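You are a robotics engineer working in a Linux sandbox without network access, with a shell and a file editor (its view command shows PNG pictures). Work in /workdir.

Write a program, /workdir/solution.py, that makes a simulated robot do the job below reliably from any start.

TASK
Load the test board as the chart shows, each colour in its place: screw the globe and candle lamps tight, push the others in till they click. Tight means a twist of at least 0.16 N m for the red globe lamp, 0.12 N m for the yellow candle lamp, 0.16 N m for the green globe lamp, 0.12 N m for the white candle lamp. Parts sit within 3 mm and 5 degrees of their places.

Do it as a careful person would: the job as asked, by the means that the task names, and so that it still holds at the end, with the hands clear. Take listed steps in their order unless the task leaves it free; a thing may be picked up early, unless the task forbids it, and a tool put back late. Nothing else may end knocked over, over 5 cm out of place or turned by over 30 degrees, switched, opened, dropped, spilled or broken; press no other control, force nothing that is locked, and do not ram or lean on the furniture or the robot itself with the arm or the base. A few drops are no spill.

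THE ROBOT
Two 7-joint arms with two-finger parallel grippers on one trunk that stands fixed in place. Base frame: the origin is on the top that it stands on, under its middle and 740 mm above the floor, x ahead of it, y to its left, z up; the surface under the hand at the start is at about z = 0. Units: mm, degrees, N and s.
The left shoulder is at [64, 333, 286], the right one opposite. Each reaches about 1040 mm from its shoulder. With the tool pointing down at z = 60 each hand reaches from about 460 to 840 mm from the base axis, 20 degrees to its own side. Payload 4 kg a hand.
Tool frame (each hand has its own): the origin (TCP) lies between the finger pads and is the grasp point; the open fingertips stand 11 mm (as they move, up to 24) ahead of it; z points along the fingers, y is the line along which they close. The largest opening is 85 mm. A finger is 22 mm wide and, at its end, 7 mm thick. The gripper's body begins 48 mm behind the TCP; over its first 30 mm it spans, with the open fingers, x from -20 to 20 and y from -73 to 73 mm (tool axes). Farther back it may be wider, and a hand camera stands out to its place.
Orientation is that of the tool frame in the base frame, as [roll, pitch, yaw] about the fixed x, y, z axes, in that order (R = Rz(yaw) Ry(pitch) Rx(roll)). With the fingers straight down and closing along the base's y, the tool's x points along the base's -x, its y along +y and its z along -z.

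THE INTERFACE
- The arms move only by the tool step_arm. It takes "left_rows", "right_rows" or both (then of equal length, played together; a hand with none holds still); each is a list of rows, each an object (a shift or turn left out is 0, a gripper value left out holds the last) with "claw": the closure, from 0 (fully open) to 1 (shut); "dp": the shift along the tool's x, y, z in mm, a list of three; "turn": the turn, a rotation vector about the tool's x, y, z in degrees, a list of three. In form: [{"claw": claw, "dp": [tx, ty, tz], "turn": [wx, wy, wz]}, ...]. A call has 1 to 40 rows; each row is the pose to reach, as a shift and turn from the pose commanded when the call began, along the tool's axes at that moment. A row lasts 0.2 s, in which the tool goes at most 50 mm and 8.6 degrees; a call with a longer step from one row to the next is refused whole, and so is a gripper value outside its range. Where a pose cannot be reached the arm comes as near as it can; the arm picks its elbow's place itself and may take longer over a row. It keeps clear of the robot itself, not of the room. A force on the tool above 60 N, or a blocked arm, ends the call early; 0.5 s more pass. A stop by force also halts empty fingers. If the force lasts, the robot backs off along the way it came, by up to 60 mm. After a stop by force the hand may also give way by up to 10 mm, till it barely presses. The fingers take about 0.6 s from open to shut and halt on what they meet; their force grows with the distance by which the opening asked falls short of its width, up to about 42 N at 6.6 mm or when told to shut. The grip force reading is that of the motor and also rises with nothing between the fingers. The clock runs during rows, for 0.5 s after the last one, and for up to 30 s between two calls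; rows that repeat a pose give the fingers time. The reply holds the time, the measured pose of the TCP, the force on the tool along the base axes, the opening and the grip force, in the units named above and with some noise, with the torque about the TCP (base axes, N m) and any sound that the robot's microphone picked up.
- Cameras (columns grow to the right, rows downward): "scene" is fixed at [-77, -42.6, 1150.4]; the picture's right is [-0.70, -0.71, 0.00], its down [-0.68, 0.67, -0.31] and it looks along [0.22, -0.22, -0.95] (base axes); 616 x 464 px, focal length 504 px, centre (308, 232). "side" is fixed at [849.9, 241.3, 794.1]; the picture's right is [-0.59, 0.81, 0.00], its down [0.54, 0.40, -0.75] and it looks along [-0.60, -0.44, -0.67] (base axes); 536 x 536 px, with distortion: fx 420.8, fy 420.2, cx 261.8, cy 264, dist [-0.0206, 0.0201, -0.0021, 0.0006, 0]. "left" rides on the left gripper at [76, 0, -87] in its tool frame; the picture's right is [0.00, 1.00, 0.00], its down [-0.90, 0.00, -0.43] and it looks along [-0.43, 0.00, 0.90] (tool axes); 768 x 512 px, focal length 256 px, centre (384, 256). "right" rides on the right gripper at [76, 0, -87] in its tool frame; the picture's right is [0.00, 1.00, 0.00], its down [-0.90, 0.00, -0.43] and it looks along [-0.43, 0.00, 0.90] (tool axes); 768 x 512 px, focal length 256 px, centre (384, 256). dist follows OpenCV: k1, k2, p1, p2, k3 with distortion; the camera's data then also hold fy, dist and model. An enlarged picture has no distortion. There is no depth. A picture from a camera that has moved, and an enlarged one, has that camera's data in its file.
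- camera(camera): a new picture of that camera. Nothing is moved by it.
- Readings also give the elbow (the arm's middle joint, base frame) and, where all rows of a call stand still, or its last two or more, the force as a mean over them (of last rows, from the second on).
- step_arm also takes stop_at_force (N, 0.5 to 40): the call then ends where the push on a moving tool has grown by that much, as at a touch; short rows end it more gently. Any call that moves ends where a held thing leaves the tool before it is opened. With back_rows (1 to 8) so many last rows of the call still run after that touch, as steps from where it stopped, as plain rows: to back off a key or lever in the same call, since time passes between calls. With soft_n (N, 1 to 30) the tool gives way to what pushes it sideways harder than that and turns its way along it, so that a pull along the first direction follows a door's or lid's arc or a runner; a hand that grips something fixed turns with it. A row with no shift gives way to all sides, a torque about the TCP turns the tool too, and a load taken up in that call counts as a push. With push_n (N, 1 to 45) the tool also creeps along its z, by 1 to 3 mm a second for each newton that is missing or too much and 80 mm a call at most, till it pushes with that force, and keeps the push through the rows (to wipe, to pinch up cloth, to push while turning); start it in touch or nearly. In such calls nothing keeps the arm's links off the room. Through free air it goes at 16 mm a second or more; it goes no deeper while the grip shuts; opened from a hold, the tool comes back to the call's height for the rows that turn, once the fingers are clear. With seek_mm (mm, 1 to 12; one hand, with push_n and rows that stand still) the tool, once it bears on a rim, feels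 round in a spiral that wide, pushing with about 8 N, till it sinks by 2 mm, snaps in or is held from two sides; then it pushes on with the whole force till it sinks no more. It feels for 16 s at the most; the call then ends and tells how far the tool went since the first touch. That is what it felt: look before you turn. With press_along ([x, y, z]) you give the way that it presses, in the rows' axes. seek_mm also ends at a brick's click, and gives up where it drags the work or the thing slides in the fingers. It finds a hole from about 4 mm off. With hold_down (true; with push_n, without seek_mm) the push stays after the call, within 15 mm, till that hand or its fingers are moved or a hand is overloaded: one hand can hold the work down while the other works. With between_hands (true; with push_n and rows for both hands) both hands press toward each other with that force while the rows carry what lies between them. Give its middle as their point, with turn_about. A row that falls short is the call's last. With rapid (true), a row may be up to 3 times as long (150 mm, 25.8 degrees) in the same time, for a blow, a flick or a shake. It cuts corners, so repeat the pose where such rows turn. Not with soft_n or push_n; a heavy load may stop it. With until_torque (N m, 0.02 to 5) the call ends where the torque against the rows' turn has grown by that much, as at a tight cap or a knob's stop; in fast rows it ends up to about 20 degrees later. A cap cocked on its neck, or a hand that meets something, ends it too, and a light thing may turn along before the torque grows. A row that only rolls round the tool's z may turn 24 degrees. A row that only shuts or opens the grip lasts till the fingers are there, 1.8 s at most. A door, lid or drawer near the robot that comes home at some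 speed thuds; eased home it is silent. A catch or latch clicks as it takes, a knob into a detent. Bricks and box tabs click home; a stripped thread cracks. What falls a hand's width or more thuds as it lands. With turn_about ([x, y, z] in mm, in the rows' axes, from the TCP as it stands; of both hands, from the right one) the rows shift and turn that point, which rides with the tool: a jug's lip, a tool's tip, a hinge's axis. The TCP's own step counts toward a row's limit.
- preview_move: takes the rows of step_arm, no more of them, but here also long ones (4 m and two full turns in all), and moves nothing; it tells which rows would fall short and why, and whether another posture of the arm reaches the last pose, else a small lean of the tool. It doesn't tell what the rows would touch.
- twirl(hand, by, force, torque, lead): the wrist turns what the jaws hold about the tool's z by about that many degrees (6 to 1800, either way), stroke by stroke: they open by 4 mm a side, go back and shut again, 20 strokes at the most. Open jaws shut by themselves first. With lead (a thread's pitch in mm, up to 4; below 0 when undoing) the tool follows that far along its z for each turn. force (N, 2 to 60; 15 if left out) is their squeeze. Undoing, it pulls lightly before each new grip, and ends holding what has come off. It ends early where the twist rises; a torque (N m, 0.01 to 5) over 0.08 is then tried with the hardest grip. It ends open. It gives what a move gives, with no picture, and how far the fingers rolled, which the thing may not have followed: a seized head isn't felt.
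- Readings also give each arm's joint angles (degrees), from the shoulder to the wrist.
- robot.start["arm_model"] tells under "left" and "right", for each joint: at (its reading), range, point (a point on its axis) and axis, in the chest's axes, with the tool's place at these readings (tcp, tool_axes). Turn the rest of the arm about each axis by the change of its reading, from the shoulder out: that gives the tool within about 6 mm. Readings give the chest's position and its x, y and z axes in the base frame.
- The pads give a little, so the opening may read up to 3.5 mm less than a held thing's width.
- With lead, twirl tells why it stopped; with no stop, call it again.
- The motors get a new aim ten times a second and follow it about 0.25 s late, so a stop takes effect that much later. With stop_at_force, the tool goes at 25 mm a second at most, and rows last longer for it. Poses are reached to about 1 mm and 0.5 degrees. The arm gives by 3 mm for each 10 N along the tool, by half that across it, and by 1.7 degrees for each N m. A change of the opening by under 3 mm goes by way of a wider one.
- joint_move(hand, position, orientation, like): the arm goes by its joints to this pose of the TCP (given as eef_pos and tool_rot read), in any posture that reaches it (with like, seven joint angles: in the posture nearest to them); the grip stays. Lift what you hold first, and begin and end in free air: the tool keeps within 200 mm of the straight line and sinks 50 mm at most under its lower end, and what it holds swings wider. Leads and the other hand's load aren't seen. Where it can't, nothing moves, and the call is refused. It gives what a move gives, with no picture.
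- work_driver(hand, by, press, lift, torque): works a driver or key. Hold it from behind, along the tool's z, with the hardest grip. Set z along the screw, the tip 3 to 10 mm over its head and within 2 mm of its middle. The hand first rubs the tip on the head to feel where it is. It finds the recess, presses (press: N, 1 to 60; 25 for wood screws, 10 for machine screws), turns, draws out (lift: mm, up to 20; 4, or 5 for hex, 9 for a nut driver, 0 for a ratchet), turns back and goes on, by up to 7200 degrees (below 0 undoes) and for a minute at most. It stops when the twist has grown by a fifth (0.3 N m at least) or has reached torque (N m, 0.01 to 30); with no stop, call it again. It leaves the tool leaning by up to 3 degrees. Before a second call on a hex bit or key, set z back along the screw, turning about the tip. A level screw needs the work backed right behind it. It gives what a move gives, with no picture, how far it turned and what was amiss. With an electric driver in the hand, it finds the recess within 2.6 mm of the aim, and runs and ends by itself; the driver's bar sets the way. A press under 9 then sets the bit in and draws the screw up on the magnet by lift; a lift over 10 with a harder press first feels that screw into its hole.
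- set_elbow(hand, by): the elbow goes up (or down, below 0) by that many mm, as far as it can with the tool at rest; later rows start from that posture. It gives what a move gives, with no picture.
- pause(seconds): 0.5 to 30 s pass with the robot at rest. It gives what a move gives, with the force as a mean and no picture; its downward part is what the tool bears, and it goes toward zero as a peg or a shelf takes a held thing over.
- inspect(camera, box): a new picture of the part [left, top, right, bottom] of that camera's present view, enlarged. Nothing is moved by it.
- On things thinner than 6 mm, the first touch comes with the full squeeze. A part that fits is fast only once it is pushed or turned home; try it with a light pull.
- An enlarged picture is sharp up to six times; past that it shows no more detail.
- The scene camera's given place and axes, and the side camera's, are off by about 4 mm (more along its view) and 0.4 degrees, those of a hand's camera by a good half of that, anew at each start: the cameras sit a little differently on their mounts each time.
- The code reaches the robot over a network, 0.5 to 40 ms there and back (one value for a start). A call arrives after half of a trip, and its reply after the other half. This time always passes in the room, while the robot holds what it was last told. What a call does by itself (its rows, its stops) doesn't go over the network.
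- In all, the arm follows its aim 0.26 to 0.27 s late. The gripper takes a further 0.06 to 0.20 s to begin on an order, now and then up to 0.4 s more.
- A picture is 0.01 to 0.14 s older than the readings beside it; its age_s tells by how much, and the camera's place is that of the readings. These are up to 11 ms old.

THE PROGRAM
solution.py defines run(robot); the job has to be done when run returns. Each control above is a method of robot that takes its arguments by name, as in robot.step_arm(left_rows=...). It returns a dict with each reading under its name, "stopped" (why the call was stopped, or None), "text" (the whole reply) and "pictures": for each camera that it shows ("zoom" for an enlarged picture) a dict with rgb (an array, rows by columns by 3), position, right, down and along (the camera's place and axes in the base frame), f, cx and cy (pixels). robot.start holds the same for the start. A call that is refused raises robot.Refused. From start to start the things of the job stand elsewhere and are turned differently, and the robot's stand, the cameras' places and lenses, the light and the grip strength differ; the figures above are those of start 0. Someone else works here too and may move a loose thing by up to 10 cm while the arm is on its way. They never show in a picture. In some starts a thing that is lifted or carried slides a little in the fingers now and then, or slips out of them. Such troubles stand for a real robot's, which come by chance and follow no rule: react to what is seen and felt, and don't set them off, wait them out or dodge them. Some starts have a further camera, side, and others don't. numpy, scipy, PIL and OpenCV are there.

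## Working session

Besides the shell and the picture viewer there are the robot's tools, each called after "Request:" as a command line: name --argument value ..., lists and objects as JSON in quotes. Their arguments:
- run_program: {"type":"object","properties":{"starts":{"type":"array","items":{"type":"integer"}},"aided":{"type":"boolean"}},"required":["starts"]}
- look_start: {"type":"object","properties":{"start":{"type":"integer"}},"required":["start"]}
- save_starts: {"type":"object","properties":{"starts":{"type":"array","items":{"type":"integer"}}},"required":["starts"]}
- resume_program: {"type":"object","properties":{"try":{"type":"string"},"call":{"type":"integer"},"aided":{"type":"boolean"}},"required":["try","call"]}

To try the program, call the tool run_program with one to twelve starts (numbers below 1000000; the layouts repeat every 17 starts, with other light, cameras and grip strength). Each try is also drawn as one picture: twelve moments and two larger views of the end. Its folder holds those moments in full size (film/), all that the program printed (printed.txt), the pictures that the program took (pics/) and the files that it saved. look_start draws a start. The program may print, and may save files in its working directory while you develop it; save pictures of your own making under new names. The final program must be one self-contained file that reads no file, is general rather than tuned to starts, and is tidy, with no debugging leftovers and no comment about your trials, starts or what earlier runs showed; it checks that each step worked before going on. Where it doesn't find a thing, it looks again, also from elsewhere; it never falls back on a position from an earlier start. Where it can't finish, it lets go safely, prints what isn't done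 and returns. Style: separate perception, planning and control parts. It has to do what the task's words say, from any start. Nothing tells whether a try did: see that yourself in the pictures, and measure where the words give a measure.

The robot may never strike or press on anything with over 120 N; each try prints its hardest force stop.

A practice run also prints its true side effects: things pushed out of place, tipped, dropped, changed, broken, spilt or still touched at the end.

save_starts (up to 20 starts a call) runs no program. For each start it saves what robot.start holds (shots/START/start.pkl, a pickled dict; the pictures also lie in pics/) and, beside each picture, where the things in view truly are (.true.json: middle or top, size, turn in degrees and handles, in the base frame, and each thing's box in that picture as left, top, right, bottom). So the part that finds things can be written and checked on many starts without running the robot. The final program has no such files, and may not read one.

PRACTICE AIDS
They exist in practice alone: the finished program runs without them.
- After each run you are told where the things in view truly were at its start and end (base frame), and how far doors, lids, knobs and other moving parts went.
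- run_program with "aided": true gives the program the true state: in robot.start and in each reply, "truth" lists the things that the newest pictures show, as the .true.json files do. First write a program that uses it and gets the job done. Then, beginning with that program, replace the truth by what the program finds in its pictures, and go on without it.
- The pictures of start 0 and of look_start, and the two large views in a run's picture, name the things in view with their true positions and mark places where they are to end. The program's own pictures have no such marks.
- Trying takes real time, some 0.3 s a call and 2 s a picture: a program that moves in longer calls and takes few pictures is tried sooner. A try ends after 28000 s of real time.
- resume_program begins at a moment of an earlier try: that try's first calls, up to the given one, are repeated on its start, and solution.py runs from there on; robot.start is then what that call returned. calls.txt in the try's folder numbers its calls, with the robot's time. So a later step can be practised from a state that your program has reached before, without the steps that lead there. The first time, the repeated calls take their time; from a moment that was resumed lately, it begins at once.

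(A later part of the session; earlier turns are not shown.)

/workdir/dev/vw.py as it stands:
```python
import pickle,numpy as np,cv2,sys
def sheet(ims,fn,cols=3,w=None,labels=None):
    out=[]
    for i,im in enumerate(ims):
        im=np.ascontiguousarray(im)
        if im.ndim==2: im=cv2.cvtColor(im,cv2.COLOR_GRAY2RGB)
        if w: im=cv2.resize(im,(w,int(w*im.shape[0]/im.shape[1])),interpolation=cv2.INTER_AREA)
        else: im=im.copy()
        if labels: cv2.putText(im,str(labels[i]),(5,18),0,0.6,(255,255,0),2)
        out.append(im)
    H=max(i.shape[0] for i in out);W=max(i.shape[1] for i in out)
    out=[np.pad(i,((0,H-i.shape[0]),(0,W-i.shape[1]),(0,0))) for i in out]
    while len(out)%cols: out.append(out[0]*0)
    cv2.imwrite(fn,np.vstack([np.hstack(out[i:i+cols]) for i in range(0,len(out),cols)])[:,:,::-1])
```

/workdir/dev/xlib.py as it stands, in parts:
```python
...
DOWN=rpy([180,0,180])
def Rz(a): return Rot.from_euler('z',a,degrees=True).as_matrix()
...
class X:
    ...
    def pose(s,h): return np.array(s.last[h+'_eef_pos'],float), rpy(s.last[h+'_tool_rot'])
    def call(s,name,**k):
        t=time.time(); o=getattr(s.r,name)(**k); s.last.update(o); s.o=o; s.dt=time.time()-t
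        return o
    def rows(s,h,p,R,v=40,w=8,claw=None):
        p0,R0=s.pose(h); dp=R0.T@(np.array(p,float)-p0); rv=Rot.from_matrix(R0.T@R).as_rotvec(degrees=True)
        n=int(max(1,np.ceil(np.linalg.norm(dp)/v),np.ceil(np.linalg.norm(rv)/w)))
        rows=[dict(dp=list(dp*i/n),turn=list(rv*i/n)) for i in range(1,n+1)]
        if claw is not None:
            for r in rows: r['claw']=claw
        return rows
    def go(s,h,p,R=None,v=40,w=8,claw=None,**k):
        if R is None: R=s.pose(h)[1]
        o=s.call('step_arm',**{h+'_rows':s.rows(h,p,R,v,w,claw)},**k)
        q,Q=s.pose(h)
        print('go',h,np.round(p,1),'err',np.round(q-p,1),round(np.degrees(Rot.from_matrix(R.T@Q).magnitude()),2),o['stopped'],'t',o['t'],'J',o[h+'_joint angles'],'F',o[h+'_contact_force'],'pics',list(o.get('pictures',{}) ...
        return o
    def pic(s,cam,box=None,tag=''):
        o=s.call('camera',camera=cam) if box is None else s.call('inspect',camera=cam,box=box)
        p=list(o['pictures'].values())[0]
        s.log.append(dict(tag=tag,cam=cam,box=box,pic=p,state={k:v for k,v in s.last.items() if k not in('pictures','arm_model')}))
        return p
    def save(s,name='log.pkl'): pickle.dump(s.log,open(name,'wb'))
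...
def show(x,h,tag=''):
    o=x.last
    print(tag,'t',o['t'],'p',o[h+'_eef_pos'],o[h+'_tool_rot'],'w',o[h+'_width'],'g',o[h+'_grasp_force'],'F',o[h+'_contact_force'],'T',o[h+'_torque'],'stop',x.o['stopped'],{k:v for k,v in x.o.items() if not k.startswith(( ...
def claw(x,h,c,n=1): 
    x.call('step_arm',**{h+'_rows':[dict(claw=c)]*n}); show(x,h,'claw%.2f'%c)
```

View /workdir/v/a.png

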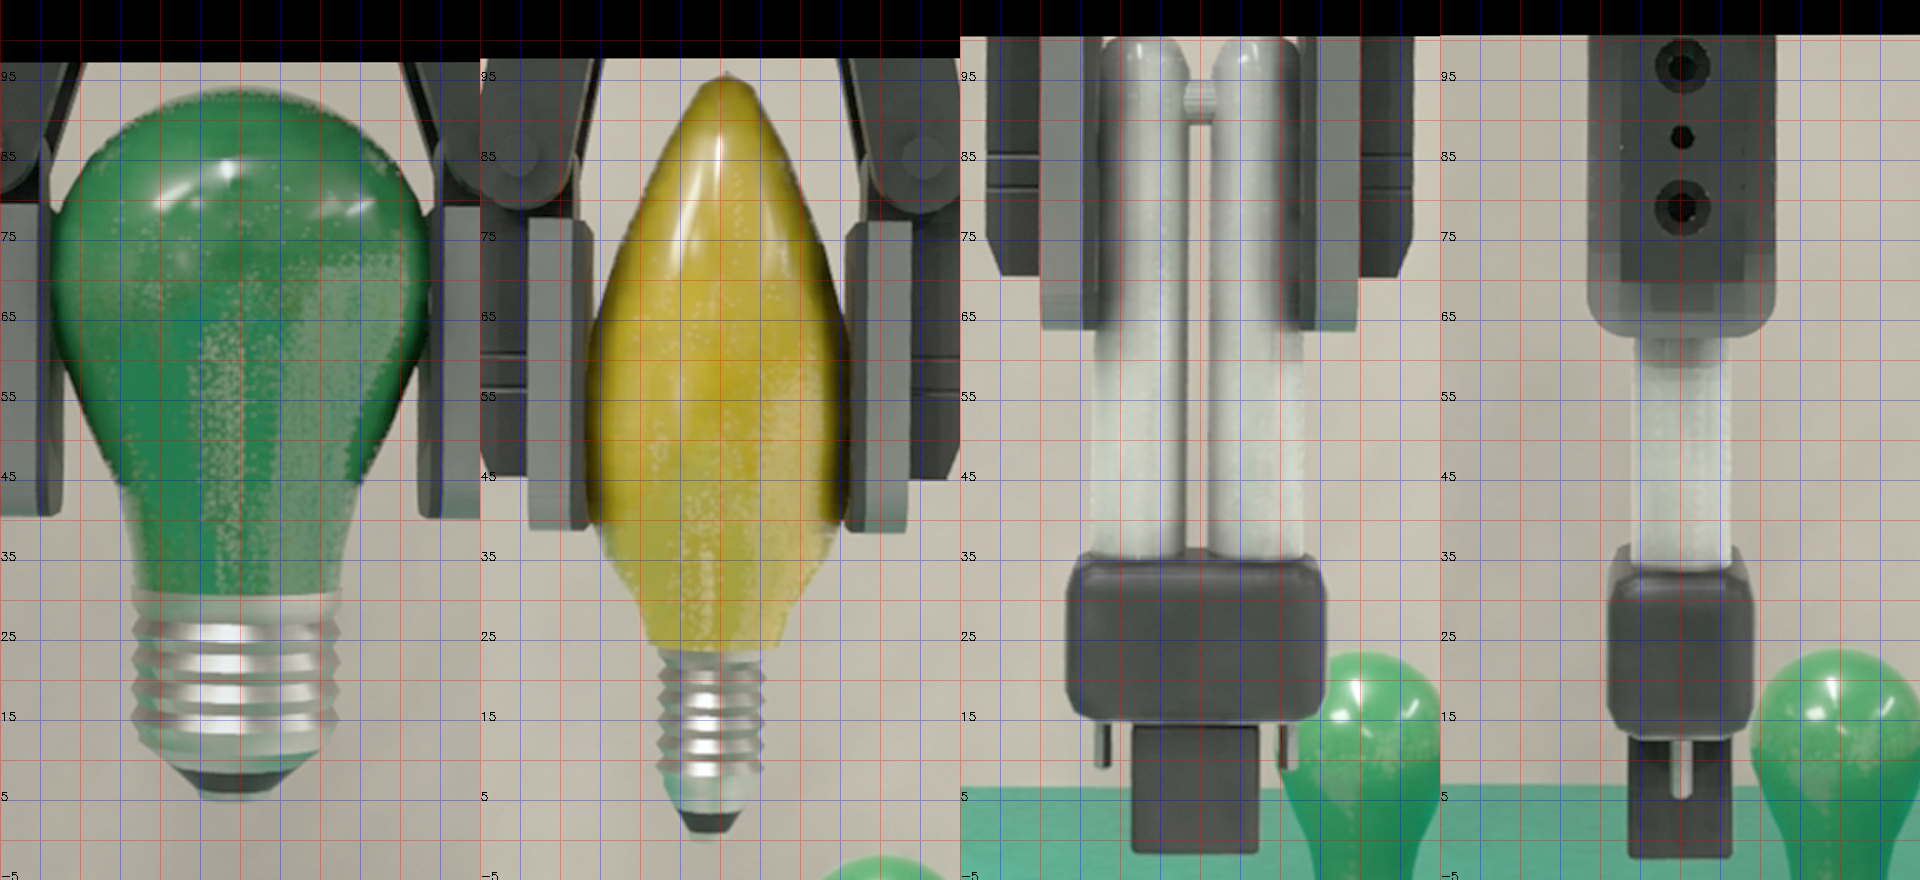

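View /workdir/v/b.png

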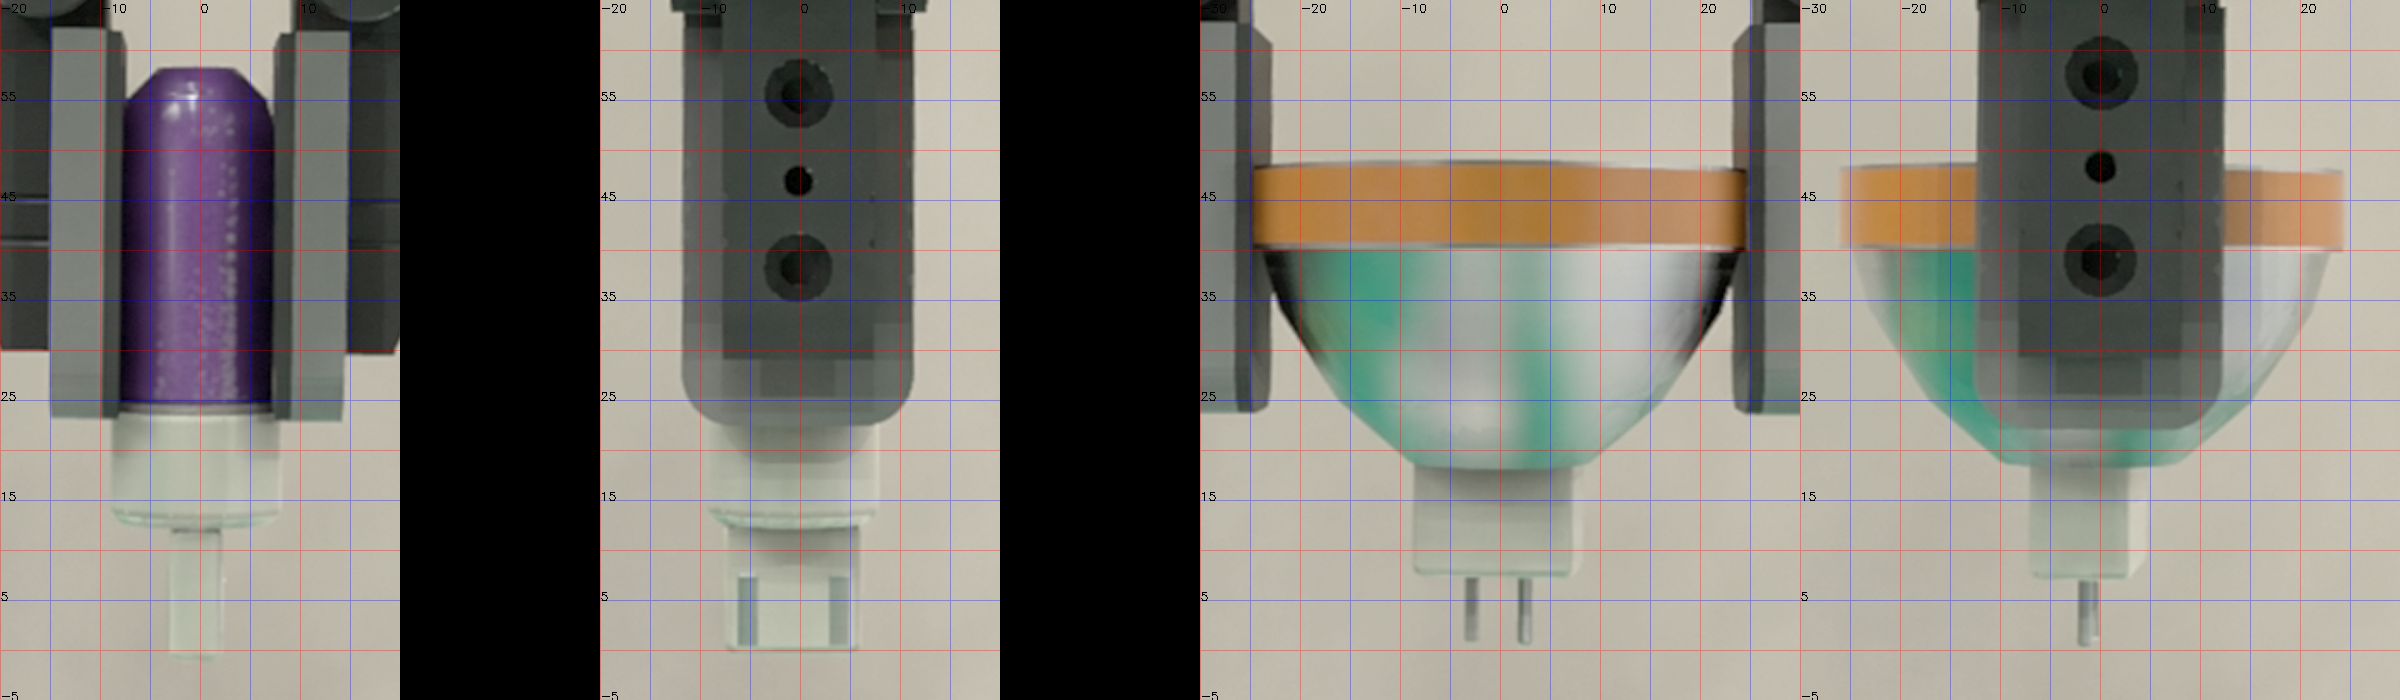

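View /workdir/v/c.png

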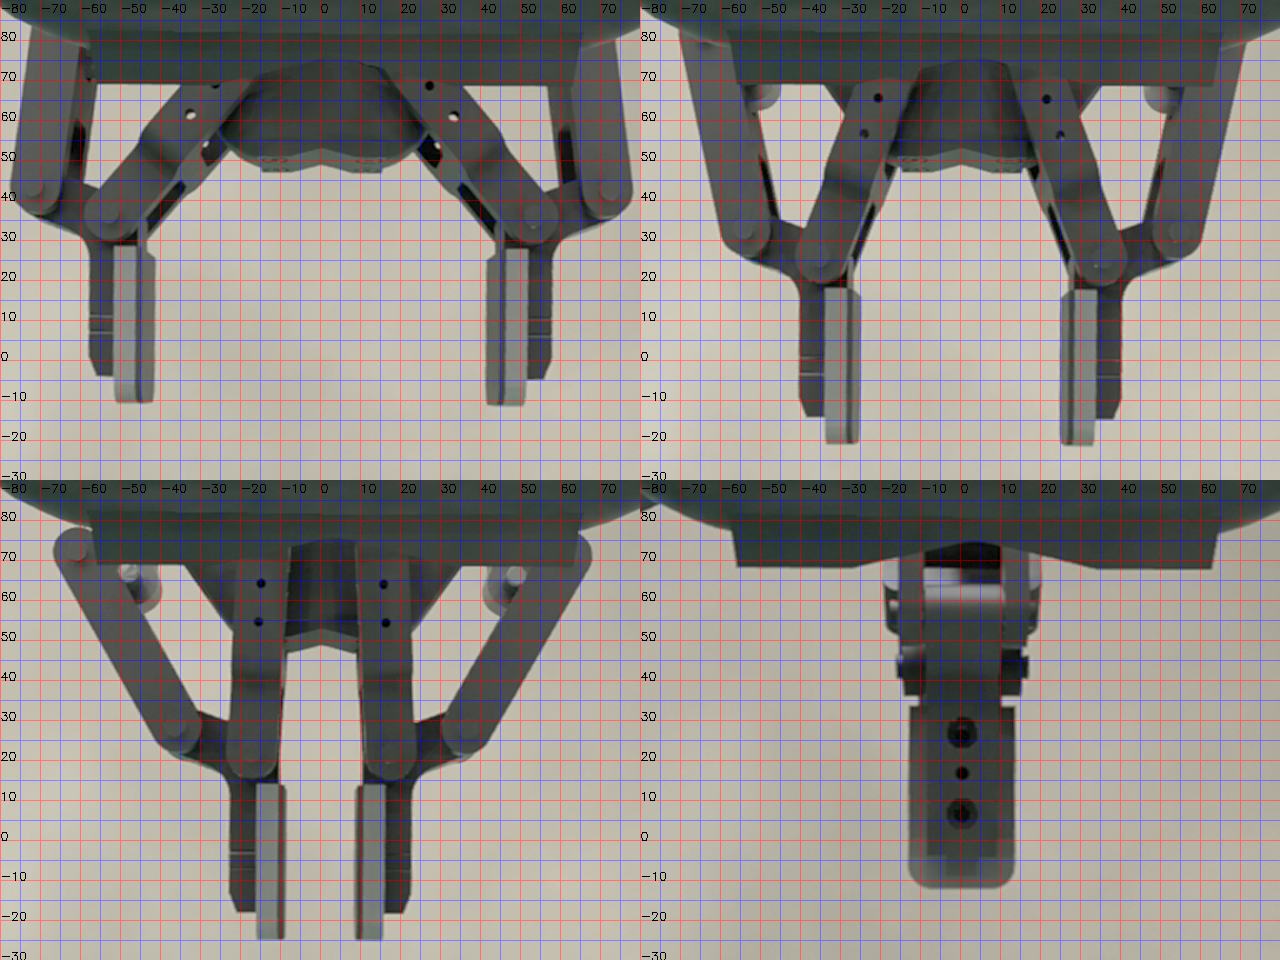

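```bash
cd /workdir; cat >> dev/xlib.py <<'E'
def touch(x,h,dz,f=3,v=2,tag='touch',**k):
    p,R=x.pose(h); x.call('step_arm',**{h+'_rows':x.rows(h,p+[0,0,-dz],R,v=v)},stop_at_force=f,**k); show(x,h,tag)
def fine(x,h,p,R):
    x.go(h,p,R); x.call('pause',seconds=.5)
    if np.linalg.norm(x.pose(h)[0]-p)>.4: x.go(h,p,R)
def tr(x,n):
    x.pic('scene'); t=[t for t in x.last['truth'] if t['name'].startswith(n)]; print('TRUTH',[(a['centre'],a['yaw'],a['tilt'],a['foot_top_z']) for a in t])
E
cat dev/xlib.py > solution.py; cat >> solution.py <<'E'
def run(robot):
    x=X(robot); h='left'
    x.go('right',[300,-700,330],DOWN)
    S=dict(black=[248.9,-100],purple=[248.9,-280],orange=[248.9,-340],yellow=[324.9,-208],green=[324.9,-292])
    x.go(h,[300,-60,200],DOWN,claw=1)
    for n,P,z in [('table',[400,-100],0),('board',[287,-160],18),('G23',[248.9,-100+16],47),('G9',[248.9,-160],44),('GU',[248.9-8,-220],46),('E27',[324.9+17,-124],53),('E14',[324.9,-208],52)]:
        x.go(h,[P[0],P[1],110],DOWN); x.go(h,[P[0],P[1],z+24+8],DOWN); touch(x,h,20,3,1,n); x.go(h,[P[0],P[1],110],DOWN)
    for n,P,lyaw,off,zg,c in [('orange',[152,67],104,15,50,.2),('purple',[213,154],55,90,53,.55),('black',[427,80],98,90,92,.55),('green',[398,207],0,0,70,.15),('yellow',[145,-47],0,0,60,.3)]:
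        g=(lyaw+off-90+90)%180-90; R=Rz(g)@DOWN
        x.go(h,x.pose(h)[0]*[1,1,0]+[0,0,215])
        x.go(h,[P[0],P[1],215],R,claw=c); x.go(h,[P[0],P[1],zg+20],R); fine(x,h,[P[0],P[1],zg],R)
        claw(x,h,1); zg=x.pose(h)[0][2]
        x.go(h,[P[0],P[1],215],R); show(x,h,'lifted '+n); tr(x,n)
        g=(off+90)%180-90
        if n=='green': g=0
        q=S[n]; top=dict(orange=46.5,purple=44,black=47,green=53.6,yellow=52.4)[n]
        x.go(h,[q[0],q[1],215],Rz(g)@DOWN)
        tests=[(0,0,25),(0,0,15),(0,0,8),(2.5,0,0),(0,2.5,0),(1.2,1.2,0)] if n in('orange','purple','black') else [(3,0,0),(1.5,0,0)]
        for dx,dy,da in tests:
            fine(x,h,[q[0]+dx,q[1]+dy,top+zg+4],Rz(g+da)@DOWN); z0=x.pose(h)[0][2]
            touch(x,h,26,3,1,f'  try {n} {dx,dy,da}'); print('   depth',round(top+zg-x.pose(h)[0][2],1))
            x.go(h,[*x.pose(h)[0][:2],top+zg+4],v=10)
        fine(x,h,[q[0],q[1],top+zg+4],Rz(g)@DOWN); tr(x,n)
        touch(x,h,26,3,1,'centre'); print('   depth',round(top+zg-x.pose(h)[0][2],1))
        if n in('orange','purple','black'):
            for f in (8,15,25):
                x.call('step_arm',left_rows=[{}]*8,push_n=f,soft_n=3); show(x,h,f'push{f}'); print('   depth',round(top+zg-x.pose(h)[0][2],1))
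            tr(x,n); claw(x,h,c)
        else:
            for i in range(2):
                x.call('twirl',hand=h,by=1500,force=15,torque=.2 if n=='green' else .16,lead=3.6 if n=='green' else 2.8); show(x,h,'twirl'); print('   depth',round(top+zg-x.pose(h)[0][2],1)); tr(x,n)
            claw(x,h,c)
        x.go(h,x.pose(h)[0]*[1,1,0]+[0,0,215]); tr(x,n)
    x.save()
E
```

```text
(no output)
```

Request:
run_program --starts '[0]' --aided true

```text
start 0: the program ran to its end; ended at 451 s after 248 calls; force stops 0; side effects: none; picture: runs/006_start0/film.png
truly, at the start (base frame, mm): blue spot lamp middle [404.0, -424.0, 24.0], turned -48.0 degrees; orange spot lamp middle [152.0, 67.0, 24.0], turned 104.0 degrees; pink capsule lamp middle [112.0, -631.0, 29.0], turned 102.0 degrees; purple capsule lamp middle [213.0, 154.0, 29.0], turned 55.0 degrees; red globe lamp middle [322.0, -505.0, 50.0], turned -112.0 degrees; yellow candle lamp middle [145.0, -47.0, 47.0], turned 106.0 degrees; green globe lamp middle [398.0, 207.0, 44.0], turned -127.0 degrees; white candle lamp middle [416.0, -313.0, 47.0], turned -49.0 degrees; black tube lamp middle [427.0, 80.0, 51.0], turned -82.0 degrees; teal tube lamp middle [486.0, -653.0, 51.0], turned 72.0 degrees; loading chart middle [564.0, -150.0, 133.0], turned -88.0 degrees; lamp carrier middle [310.0, 65.0, 13.0], turned -90.0 degrees; lamp carrier middle [331.0, -593.0, 13.0], turned -86.0 degrees; parts crate middle [620.0, -710.0, 45.0], turned -92.0 degrees
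truly, at the end (base frame, mm): blue spot lamp middle [404.0, -424.0, 24.0], turned -48.0 degrees; orange spot lamp middle [249.0, -340.0, 52.0], turned 90.0 degrees; pink capsule lamp middle [112.0, -631.0, 29.0], turned 102.0 degrees; purple capsule lamp middle [249.0, -280.0, 58.0], turned -89.0 degrees; red globe lamp middle [322.0, -505.0, 50.0], turned -112.0 degrees; yellow candle lamp middle [325.0, -208.0, 75.0], turned -158.0 degrees; green globe lamp middle [405.0, 309.0, 20.0], turned -164.0 degrees; white candle lamp middle [416.0, -313.0, 47.0], turned -49.0 degrees; black tube lamp middle [249.0, -100.0, 79.0], turned -90.0 degrees; teal tube lamp middle [486.0, -653.0, 51.0], turned 72.0 degrees; loading chart middle [564.0, -150.0, 133.0], turned -88.0 degrees; lamp carrier middle [310.0, 65.0, 13.0], turned -90.0 degrees; lamp carrier middle [331.0, -593.0, 13.0], turned -86.0 degrees; parts crate middle [620.0, -710.0, 45.0], turned -92.0 degrees
.9] F [0.0, -0.5, 0.3] pics [] 1.52
go left [ 326.4 -208.   116.1] err [-0.3  0.3  0.3] 0.35 None t 333.6 J [37.1, 70.0, -77.0, 65.2, 66.6, 87.4, 80.3] F [-0.4, 0.3, -0.1] pics [] 1.5
  try yellow (1.5, 0, 0) t 338.3 p [325.2, -207.9, 96.4] [179.5, -0.1, -179.8] w 33.8 g 42.3 F [-0.6, 0.0, -0.3] T [0.07, -0.03, 0.02] stop stopped in row 21 (left hand): the force on the tool changed by as much as was asked; the commanded pose now lies on the row's line, as far along as the tool got {'stopped in row 21 (left hand)': "the force on the tool changed by as much as was asked; the commanded pose now lies on the row's line, as far along as the tool got"} 7.6
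   depth 15.7
go left [ 325.2 -207.9  116.1] err [ 0.5 -0.7 -1.1] 0.7 None t 340.0 J [36.9, 69.8, -76.4, 65.5, 66.0, 86.5, 80.5] F [-0.5, 0.0, -0.3] pics [] 3.39
go left [ 324.9 -208.   116.1] err [-0.1  1.   0.9] 0.37 None t 340.8 J [37.1, 69.5, -76.2, 65.7, 65.9, 86.8, 80.2] F [-0.1, -0.4, -0.8] pics [] 1.27
go left [ 324.9 -208.   116.1] err [-0.6 -0.2  0.4] 0.41 None t 342.5 J [37.3, 69.6, -76.2, 65.4, 66.0, 86.9, 80.7] F [0.5, 0.4, 0.2] pics [] 1.3
TRUTH [([324.0, -208.0, 104.0], -164.0, 1, [56.0, 151.0])]
centre t 347.4 p [324.8, -208.0, 96.2] [179.8, 0.2, 179.8] w 33.8 g 41.5 F [0.9, -0.4, -0.1] T [0.06, 0.02, 0.04] stop stopped in row 21 (left hand): the force on the tool changed by as much as was asked; the commanded pose now lies on the row's line, as far along as the tool got {'stopped in row 21 (left hand)': "the force on the tool changed by as much as was asked; the commanded pose now lies on the row's line, as far along as the tool got"} 6.9
   depth 15.9
twirl t 409.5 p [325.0, -208.2, 90.0] [179.8, 0.0, 109.6] w 50.2 g 0.1 F [0.2, 0.4, -0.5] T [0.0, 0.0, 0.0] stop None {'fingers rolled': 790.0, 'strokes': 5} 78.8
   depth 22.1
TRUTH [([325.0, -208.0, 77.0], 125.0, 0, [30.0, 124.0])]
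twirl t 448.5 p [325.3, -207.8, 88.3] [179.6, 0.3, -112.6] w 49.2 g 0.1 F [0.6, 0.5, 0.2] T [-0.02, 0.0, -0.03] stop the twist at the wrist rose to the torque asked for {'fingers rolled': 270.0, 'strokes': 4} 47.9
   depth 23.8
TRUTH [([325.0, -208.0, 75.0], -158.0, 0, [28.0, 122.0])]
claw0.30 t 449.5 p [325.3, -207.8, 88.3] [179.6, 0.3, -112.6] w 60.2 g 0.1 F [-0.2, -0.3, 0.3] T [0.0, -0.03, -0.01] stop None {} 0.8
go left [ 325.3 -207.8  215. ] err [0.2 0.  0.1] 0.14 None t 450.8 J [54.0, 46.3, -22.7, 56.5, 16.3, 80.3, 39.7] F [0.9, -0.3, -0.8] pics [] 1.16
TRUTH [([325.0, -208.0, 75.0], -158.0, 0, [28.0, 122.0])]
```

```bash
cd /workdir; grep -v '^go' runs/006_start0/printed.txt | sed 's/; the commanded pose now.*as the tool got//; s/the force on the tool changed by as much as was asked/TOUCH/; s/stopped in row//; s/(left hand)//'| cut -c1-330; grep -n '^go' runs/006_start0/printed.txt | grep -v None | cut -c1-400;  grep '^go left \[398' runs/006_start0/printed.txt
```

```text
table t 9.5 p [400.0, -100.4, 23.8] [-179.8, 0.1, 180.0] w 0.0 g 30.8 F [0.7, 0.4, -0.4] T [-0.01, 0.02, -0.02] stop  12 : TOUCH"} 2.4
board t 15.1 p [287.9, -160.2, 45.9] [179.8, -0.1, 180.0] w 0.0 g 30.9 F [0.8, 0.2, 1.2] T [0.02, -0.01, 0.01] stop  7 : TOUCH"} 1.6
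G23 t 21.2 p [249.5, -84.0, 67.2] [179.7, -0.1, -179.5] w 0.0 g 31.3 F [0.5, 0.8, 0.7] T [0.0, -0.01, 0.02] stop  14 : TOUCH"} 2.6
G9 t 27.7 p [249.3, -159.5, 64.4] [179.9, 0.1, -180.0] w 0.0 g 30.4 F [0.5, 0.2, 1.1] T [-0.01, 0.02, -0.01] stop  16 : TOUCH"} 2.4
GU t 34.0 p [240.0, -220.2, 67.0] [-179.9, 0.0, 179.8] w 0.0 g 31.0 F [-0.3, 0.2, -0.1] T [0.02, 0.0, -0.03] stop  14 : TOUCH"} 2.3
E27 t 40.4 p [342.2, -124.6, 74.1] [179.5, 0.0, 179.8] w 0.0 g 31.0 F [0.6, -0.5, 0.6] T [0.02, 0.02, 0.03] stop  15 : TOUCH"} 3.3
E14 t 46.4 p [324.5, -208.0, 73.0] [-179.9, -0.4, 179.9] w 0.0 g 30.8 F [-0.4, -0.4, 0.4] T [0.0, 0.01, 0.01] stop  14 : TOUCH"} 2.4
claw1.00 t 56.0 p [151.5, 66.8, 49.9] [-179.9, 0.1, -151.2] w 48.2 g 41.7 F [-0.2, 0.2, 0.1] T [-0.02, 0.01, 0.01] stop None {} 1.9
lifted orange t 57.7 p [152.7, 67.3, 214.7] [-180.0, 0.0, -151.2] w 48.2 g 41.9 F [0.4, -0.1, 0.2] T [-0.01, -0.02, -0.02] stop None {} 2.1
TRUTH [([153.0, 68.0, 189.0], 104.0, 0, [165.0, 212.0])]
  try orange (0, 0, 25) t 68.9 p [249.9, -339.4, 85.9] [179.9, -0.3, -139.9] w 48.2 g 41.2 F [-0.4, -0.1, 0.8] T [-0.02, 0.0, 0.02] stop  18 : TOUCH"} 5.2
   depth 10.5
  try orange (0, 0, 15) t 75.6 p [248.5, -340.6, 90.8] [-179.6, 0.1, -149.9] w 48.2 g 42.2 F [0.0, -0.2, 1.0] T [0.02, -0.01, 0.0] stop  13 : TOUCH"} 4.2
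   depth 5.6
  try orange (0, 0, 8) t 82.1 p [248.7, -340.6, 90.0] [-179.8, 0.1, -157.3] w 48.2 g 41.9 F [0.2, 0.3, 1.1] T [-0.03, -0.02, 0.0] stop  14 : TOUCH"} 4.9
   depth 6.4
  try orange (2.5, 0, 0) t 88.5 p [252.0, -340.7, 91.5] [179.8, -0.1, -165.0] w 48.2 g 41.7 F [-0.6, 0.6, 0.9] T [-0.04, -0.01, 0.04] stop  12 : TOUCH"} 4.0
   depth 4.9
  try orange (0, 2.5, 0) t 94.8 p [248.7, -337.2, 91.7] [179.9, -0.1, -165.0] w 48.2 g 42.2 F [0.8, -0.5, -0.3] T [-0.03, -0.04, 0.02] stop  13 : TOUCH"} 3.1
   depth 4.7
  try orange (1.2, 1.2, 0) t 101.3 p [249.9, -338.8, 90.1] [-179.6, 0.0, -165.0] w 48.2 g 42.0 F [-2.0, -0.3, 0.4] T [-0.03, 0.08, 0.01] stop  14 : TOUCH"} 4.3
   depth 6.3
TRUTH [([249.0, -340.0, 68.0], 90.0, 0, [44.0, 92.0])]
centre t 109.3 p [248.7, -340.1, 83.6] [180.0, 0.0, -165.0] w 48.2 g 41.9 F [-0.1, 0.0, -0.4] T [-0.06, -0.06, 0.01] stop  20 : TOUCH"} 5.6
   depth 12.8
push8 t 111.5 p [248.7, -340.0, 83.6] [180.0, 0.0, -165.0] w 48.2 g 42.2 F [0.1, 2.1, 8.5] T [0.13, 0.01, 0.03] stop None {} 2.5
   depth 12.8
push15 t 113.6 p [248.6, -340.0, 83.6] [-179.9, 0.0, -165.0] w 48.2 g 41.4 F [-0.3, 1.4, 13.6] T [0.28, 0.01, 0.04] stop None {} 3.7
   depth 12.8
push25 t 115.7 p [248.6, -340.0, 83.6] [-179.9, 0.1, -165.0] w 48.2 g 41.9 F [0.1, 2.7, 24.5] T [0.32, 0.15, -0.04] stop None {} 2.5
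   depth 12.8
TRUTH [([249.0, -340.0, 52.0], 90.0, 0, [28.0, 75.0])]
claw0.20 t 117.1 p [248.6, -340.0, 83.5] [180.0, 0.0, -165.0] w 67.6 g 0.0 F [0.2, 0.3, -0.2] T [0.0, 0.03, -0.01] stop None {} 1.6
TRUTH [([249.0, -340.0, 52.0], 90.0, 0, [28.0, 75.0])]
claw1.00 t 128.2 p [213.2, 153.7, 53.1] [179.8, 0.1, -125.1] w 16.8 g 42.2 F [-0.4, -0.4, 1.1] T [-0.02, -0.01, -0.01] stop None {} 1.4
lifted purple t 129.7 p [213.1, 154.1, 215.2] [179.9, 0.1, -125.1] w 16.8 g 41.4 F [0.1, -1.1, 0.3] T [0.03, -0.01, -0.02] stop None {} 2.4
TRUTH [([213.0, 154.0, 191.0], 55.0, 0, [162.0, 220.0])]
  try purple (0, 0, 25) t 140.6 p [247.7, -280.2, 93.3] [179.7, -0.1, 115.0] w 16.8 g 41.8 F [0.2, -0.7, 0.9] T [0.01, -0.06, -0.02] stop  12 : TOUCH"} 4.0
   depth 3.8
  try purple (0, 0, 15) t 147.1 p [249.1, -280.5, 92.3] [-179.9, 0.1, 104.8] w 16.8 g 41.9 F [-0.5, 0.8, 1.4] T [-0.03, 0.02, -0.01] stop  12 : TOUCH"} 4.8
   depth 4.8
  try purple (0, 0, 8) t 153.6 p [249.0, -279.8, 91.8] [-179.9, 0.1, 97.7] w 16.8 g 41.7 F [1.4, -0.2, 0.0] T [-0.04, -0.02, -0.02] stop  13 : TOUCH"} 5.0
   depth 5.3
  try purple (2.5, 0, 0) t 159.9 p [250.4, -280.1, 92.2] [-179.8, 0.1, 89.9] w 16.8 g 42.0 F [-0.9, 0.1, 0.3] T [0.01, 0.04, 0.02] stop  13 : TOUCH"} 4.3
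   depth 4.9
  try purple (0, 2.5, 0) t 166.0 p [249.0, -277.4, 93.5] [179.9, -0.1, 90.2] w 16.8 g 41.7 F [0.1, 0.9, 1.1] T [-0.02, 0.03, -0.02] stop  11 : TOUCH"} 4.1
   depth 3.6
  try purple (1.2, 1.2, 0) t 172.5 p [249.4, -279.5, 89.9] [-179.7, 0.5, 90.2] w 16.8 g 41.7 F [0.2, -3.1, -1.6] T [-0.16, 0.01, -0.01] stop  14 : TOUCH"} 4.6
   depth 7.2
TRUTH [([249.0, -280.0, 78.0], -74.0, 0, [49.0, 107.0])]
centre t 179.1 p [249.0, -280.4, 92.2] [179.9, -0.1, 89.6] w 16.8 g 41.5 F [-0.4, -0.8, 0.6] T [0.01, 0.03, 0.02] stop  13 : TOUCH"} 4.2
   depth 4.9
push8 t 181.2 p [248.9, -281.0, 91.6] [179.9, 0.0, 89.6] w 16.8 g 41.5 F [-0.5, 1.5, 7.7] T [0.02, 0.01, -0.04] stop None {} 3.4
   depth 5.5
push15 t 183.4 p [248.8, -281.1, 91.4] [179.8, 0.2, 89.5] w 16.8 g 41.6 F [-1.1, 3.0, 14.9] T [0.13, 0.07, -0.06] stop None {} 3.2
   depth 5.7
push25 t 185.5 p [248.6, -281.5, 90.6] [179.7, 0.7, 89.5] w 16.8 g 42.5 F [-1.8, 2.1, 24.3] T [0.08, 0.06, -0.08] stop None {} 3.7
   depth 6.5
TRUTH [([249.0, -281.0, 68.0], -77.0, 2, [38.0, 97.0])]
claw0.55 t 187.4 p [248.6, -281.3, 91.0] [179.7, 0.6, 89.5] w 38.1 g 0.0 F [0.1, -0.5, -1.0] T [0.01, -0.02, 0.02] stop None {} 2.4
TRUTH [([249.0, -280.0, 58.0], -89.0, 0, [29.0, 87.0])]
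claw1.00 t 198.8 p [426.6, 80.4, 91.9] [-179.8, 0.2, 98.2] w 12.3 g 41.9 F [-0.3, -0.2, -0.3] T [0.0, 0.01, -0.01] stop None {} 1.7
lifted black t 200.3 p [426.6, 79.3, 216.1] [179.9, -0.2, 98.2] w 12.3 g 42.1 F [-0.2, 0.6, 0.1] T [-0.03, 0.02, -0.03] stop None {} 2.8
TRUTH [([427.0, 79.0, 175.0], -82.0, 1, [124.0, 225.0])]
  try black (0, 0, 25) t 208.2 p [248.3, -100.5, 134.8] [179.6, -0.1, 114.9] w 12.3 g 41.6 F [1.0, 0.1, 1.2] T [0.02, -0.04, -0.01] stop  12 : TOUCH"} 2.9
   depth 4.1
  try black (0, 0, 15) t 214.7 p [249.2, -99.9, 134.1] [-179.8, 0.2, 104.6] w 12.3 g 41.5 F [0.1, 0.1, 1.1] T [-0.01, 0.0, -0.01] stop  12 : TOUCH"} 4.1
   depth 4.8
  try black (0, 0, 8) t 221.1 p [248.8, -100.7, 132.5] [180.0, 0.1, 98.1] w 12.3 g 42.0 F [0.4, -0.3, -1.9] T [0.01, -0.03, 0.03] stop  13 : TOUCH"} 4.4
   depth 6.4
  try black (2.5, 0, 0) t 227.6 p [250.7, -100.1, 133.9] [-179.9, 0.0, 90.0] w 12.3 g 41.9 F [-0.1, -0.5, -0.7] T [0.0, 0.07, 0.02] stop  12 : TOUCH"} 3.7
   depth 5.0
  try black (0, 2.5, 0) t 235.2 p [248.8, -98.4, 127.2] [-180.0, 0.2, 90.0] w 12.3 g 41.7 F [0.7, -0.1, 1.5] T [-0.08, 0.02, 0.0] stop  20 : TOUCH"} 5.0
   depth 11.7
  try black (1.2, 1.2, 0) t 243.0 p [249.8, -98.9, 126.6] [-180.0, 0.1, 90.0] w 12.3 g 42.1 F [0.2, -0.7, 0.4] T [-0.02, 0.0, 0.0] stop  19 : TOUCH"} 4.9
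   depth 12.3
TRUTH [([248.0, -100.0, 102.0], -90.0, 0, [51.0, 152.0])]
centre t 252.2 p [249.0, -99.9, 120.1] [-180.0, 0.0, 90.0] w 12.3 g 41.8 F [0.2, 0.7, -1.4] T [0.0, 0.0, -0.01] stop  26 : TOUCH"} 6.0
   depth 18.8
push8 t 254.3 p [248.9, -99.9, 120.1] [179.9, 0.1, 90.0] w 12.3 g 41.5 F [1.5, 1.9, 7.2] T [0.09, 0.03, -0.02] stop None {} 2.5
   depth 18.8
push15 t 256.5 p [248.9, -99.8, 120.0] [179.9, 0.1, 90.0] w 12.3 g 42.0 F [0.9, 2.3, 14.7] T [0.16, 0.01, -0.03] stop None {} 2.4
   depth 18.9
push25 t 258.6 p [248.9, -99.7, 120.0] [179.8, 0.3, 90.0] w 12.3 g 42.4 F [0.3, 2.6, 25.4] T [0.23, 0.07, -0.03] stop None {} 3.2
   depth 18.9
TRUTH [([249.0, -100.0, 79.0], -90.0, 0, [28.0, 129.0])]
claw0.55 t 260.2 p [248.9, -99.8, 120.0] [179.9, 0.2, 90.0] w 38.8 g 0.2 F [-0.1, -0.3, 0.1] T [0.0, -0.01, 0.03] stop None {} 1.3
TRUTH [([249.0, -100.0, 79.0], -90.0, 0, [28.0, 129.0])]
claw1.00 t 271.8 p [398.2, 206.8, 69.8] [179.8, -0.1, 89.9] w 0.1 g 33.5 F [0.7, 0.3, 0.4] T [-0.04, 0.0, 0.02] stop None {} 1.4
lifted green t 273.2 p [397.7, 206.4, 214.3] [-179.7, 0.1, 89.9] w 0.1 g 33.8 F [0.3, 0.2, 0.1] T [0.02, 0.01, 0.03] stop None {} 1.6
TRUTH [([405.0, 309.0, 20.0], -164.0, 78, [-21.0, 62.0])]
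  try green (3, 0, 0) t 285.4 p [327.2, -292.2, 100.1] [179.9, 0.2, -179.7] w 0.1 g 33.2 F [-1.4, 0.0, -0.4] T [0.01, 0.01, 0.01] stop None {} 5.9
   depth 23.3
  try green (1.5, 0, 0) t 294.0 p [327.3, -291.2, 101.3] [180.0, 0.0, 179.9] w 0.1 g 33.4 F [0.6, 0.6, 0.5] T [0.06, 0.01, 0.02] stop None {} 6.7
   depth 22.1
TRUTH [([405.0, 309.0, 20.0], -164.0, 78, [-21.0, 62.0])]
centre t 302.7 p [325.1, -291.3, 101.6] [180.0, 0.0, 179.9] w 0.1 g 33.8 F [0.0, 0.3, -0.7] T [0.01, 0.01, 0.02] stop None {} 6.1
   depth 21.8
twirl t 304.8 p [325.1, -291.3, 101.7] [180.0, 0.0, 179.9] w 0.1 g 34.0 F [-0.4, 0.2, 0.4] T [0.0, -0.02, -0.03] stop the jaws are shut, and hold nothing {'fingers rolled': 0.0, 'strokes': 0} 2.1
   depth 21.7
TRUTH [([405.0, 309.0, 20.0], -164.0, 78, [-21.0, 62.0])]
twirl t 306.9 p [325.1, -291.3, 101.7] [180.0, 0.0, 179.9] w 0.1 g 34.1 F [1.2, -0.1, 1.7] T [-0.03, 0.0, -0.01] stop the jaws are shut, and hold nothing {'fingers rolled': 0.0, 'strokes': 0} 2.3
   depth 21.7
TRUTH [([405.0, 309.0, 20.0], -164.0, 78, [-21.0, 62.0])]
claw0.15 t 308.2 p [325.1, -291.3, 101.6] [180.0, 0.0, 179.9] w 72.4 g 0.1 F [-0.2, -0.4, -0.1] T [0.01, -0.02, -0.01] stop None {} 1.1
TRUTH [([405.0, 309.0, 20.0], -164.0, 78, [-21.0, 62.0])]
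claw1.00 t 318.8 p [145.5, -47.1, 59.7] [180.0, 0.0, 89.7] w 33.8 g 42.3 F [-0.3, -0.9, 0.6] T [-0.03, 0.03, 0.03] stop None {} 2.1
lifted yellow t 320.3 p [144.1, -47.2, 214.4] [-179.7, -0.1, 90.1] w 33.8 g 41.8 F [0.6, -0.3, -0.7] T [-0.03, -0.02, 0.02] stop None {} 2.5
TRUTH [([144.0, -47.0, 202.0], 106.0, 1, [154.0, 249.0])]
  try yellow (3, 0, 0) t 330.1 p [327.4, -207.3, 101.9] [-179.9, -0.3, 179.7] w 33.8 g 41.4 F [-1.7, -0.5, 0.0] T [0.02, 0.05, 0.03] stop  17 : TOUCH"} 5.9
   depth 10.2
  try yellow (1.5, 0, 0) t 338.3 p [325.2, -207.9, 96.4] [179.5, -0.1, -179.8] w 33.8 g 42.3 F [-0.6, 0.0, -0.3] T [0.07, -0.03, 0.02] stop  21 : TOUCH"} 7.6
   depth 15.7
TRUTH [([324.0, -208.0, 104.0], -164.0, 1, [56.0, 151.0])]
centre t 347.4 p [324.8, -208.0, 96.2] [179.8, 0.2, 179.8] w 33.8 g 41.5 F [0.9, -0.4, -0.1] T [0.06, 0.02, 0.04] stop  21 : TOUCH"} 6.9
   depth 15.9
twirl t 409.5 p [325.0, -208.2, 90.0] [179.8, 0.0, 109.6] w 50.2 g 0.1 F [0.2, 0.4, -0.5] T [0.0, 0.0, 0.0] stop None {'fingers rolled': 790.0, 'strokes': 5} 78.8
   depth 22.1
TRUTH [([325.0, -208.0, 77.0], 125.0, 0, [30.0, 124.0])]
twirl t 448.5 p [325.3, -207.8, 88.3] [179.6, 0.3, -112.6] w 49.2 g 0.1 F [0.6, 0.5, 0.2] T [-0.02, 0.0, -0.03] stop the twist at the wrist rose to the torque asked for {'fingers rolled': 270.0, 'strokes': 4} 47.9
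   depth 23.8
TRUTH [([325.0, -208.0, 75.0], -158.0, 0, [28.0, 122.0])]
claw0.30 t 449.5 p [325.3, -207.8, 88.3] [179.6, 0.3, -112.6] w 60.2 g 0.1 F [-0.2, -0.3, 0.3] T [0.0, -0.03, -0.01] stop None {} 0.8
TRUTH [([325.0, -208.0, 75.0], -158.0, 0, [28.0, 122.0])]
go left [398 207 215] err [ 0.2 -2.4  0.7] 0.25 None t 265.4 J [-22.2, 73.5, -118.6, 108.2, 64.0, 110.4, 175.1] F [0.2, -0.2, -0.5] pics [] 2.57
go left [398 207  90] err [0.7 1.5 0.4] 0.25 None t 267.5 J [-24.2, 84.0, -105.7, 118.9, 77.2, 100.8, 173.4] F [-0.5, -0.5, -0.5] pics [] 1.95
go left [398 207  70] err [-0.3  0.2  0.9] 0.37 None t 268.3 J [-24.3, 86.1, -103.6, 119.7, 79.5, 99.5, 173.3] F [-0.2, -0.1, 0.3] pics [] 0.86
go left [398 207  70] err [ 0.3 -0.3 -0.3] 0.25 None t 270.0 J [-24.0, 85.9, -103.2, 119.9, 79.9, 99.5, 172.9] F [-0.7, 0.1, -0.4] pics [] 0.68
go left [398 207 215] err [-0.3 -0.6 -0.7] 0.33 None t 273.2 J [-22.7, 73.5, -118.3, 108.3, 63.7, 110.0, 175.6] F [0.3, 0.2, 0.1] pics [] 1.64
```

```bash
cd /workdir; grep -i -E 'click|sound|heard|thud' runs/006_start0/printed.txt | sed 's/the force on the tool changed by as much as was asked; the commanded pose now lies on the row.s line, as far along as the tool got/TOUCH/g' | cut -c1-500; ls runs/006_start0/film runs/006_start0/pics | head -70; python3 - <<'E'
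import sys; sys.path.insert(0,'dev')
from vw import *
import glob
fs=sorted(glob.glob('runs/006_start0/pics/*_scene.png'))
print(fs)
sheet([cv2.imread(f)[:,:,::-1] for f in fs[4:14:2]+fs[13:14]],'v/a.png',3,None,[f[-13:] for f in fs[4:14:2]+fs[13:14]])
E
```

```text
centre t 109.3 p [248.7, -340.1, 83.6] [180.0, 0.0, -165.0] w 48.2 g 41.9 F [-0.1, 0.0, -0.4] T [-0.06, -0.06, 0.01] stop stopped in row 20 (left hand): TOUCH {'heard': 'snap', 'stopped in row 20 (left hand)': "TOUCH"} 5.6
centre t 252.2 p [249.0, -99.9, 120.1] [-180.0, 0.0, 90.0] w 12.3 g 41.8 F [0.2, 0.7, -1.4] T [0.0, 0.0, -0.01] stop stopped in row 26 (left hand): TOUCH {'heard': 'snap', 'stopped in row 26 (left hand)': "TOUCH"} 6.0
runs/006_start0/film:
00_0s.png
01_34s.png
02_63s.png
03_101s.png
04_130s.png
05_176s.png
06_200s.png
07_259s.png
08_307s.png
09_343s.png
10_449s.png
11_451s.png

runs/006_start0/pics:
000_left.json
000_left.png
000_right.json
000_right.png
000_scene.json
000_scene.png
000_side.json
000_side.png
049_scene.json
049_scene.png
091_scene.json
091_scene.png
097_scene.json
097_scene.png
100_scene.json
100_scene.png
110_scene.json
110_scene.png
150_scene.json
150_scene.png
156_scene.json
156_scene.png
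159_scene.json
159_scene.png
169_scene.json
169_scene.png
207_scene.json
207_scene.png
212_scene.json
212_scene.png
215_scene.json
215_scene.png
224_scene.json
224_scene.png
238_scene.json
238_scene.png
241_scene.json
241_scene.png
243_scene.json
243_scene.png
246_scene.json
246_scene.png
255_scene.json
255_scene.png
271_scene.json
271_scene.png
275_scene.json
275_scene.png
278_scene.json
278_scene.png
281_scene.json
281_scene.png
['runs/006_start0/pics/000_scene.png', 'runs/006_start0/pics/049_scene.png', 'runs/006_start0/pics/091_scene.png', 'runs/006_start0/pics/097_scene.png', 'runs/006_start0/pics/100_scene.png', 'runs/006_start0/pics/110_scene.png', 'runs/006_start0/pics/150_scene.png', 'runs/006_start0/pics/156_scene.png', 'runs/006_start0/pics/159_scene.png', 'runs/006_start0/pics/169_scene.png', 'runs/006_start0/pics/207_scene.png', 'runs/006_start0/pics/212_scene.png', 'runs/006_start0/pics/215_scene.png', 'runs/006_start0/pics/224_scene.png', 'runs/006_start0/pics/238_scene.png', 'runs/006_start0/pics/241_scene.png', 'runs/006_start0/pics/243_scene.png', 'runs/006_start0/pics/246_scene.png', 'runs/006_start0/pics/255_scene.png', 'runs/006_start0/pics/271_scene.png', 'runs/006_start0/pics/275_scene.png', 'runs/006_start0/pics/278_scene.png', 'runs/006_start0/pics/281_scene.png']
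```

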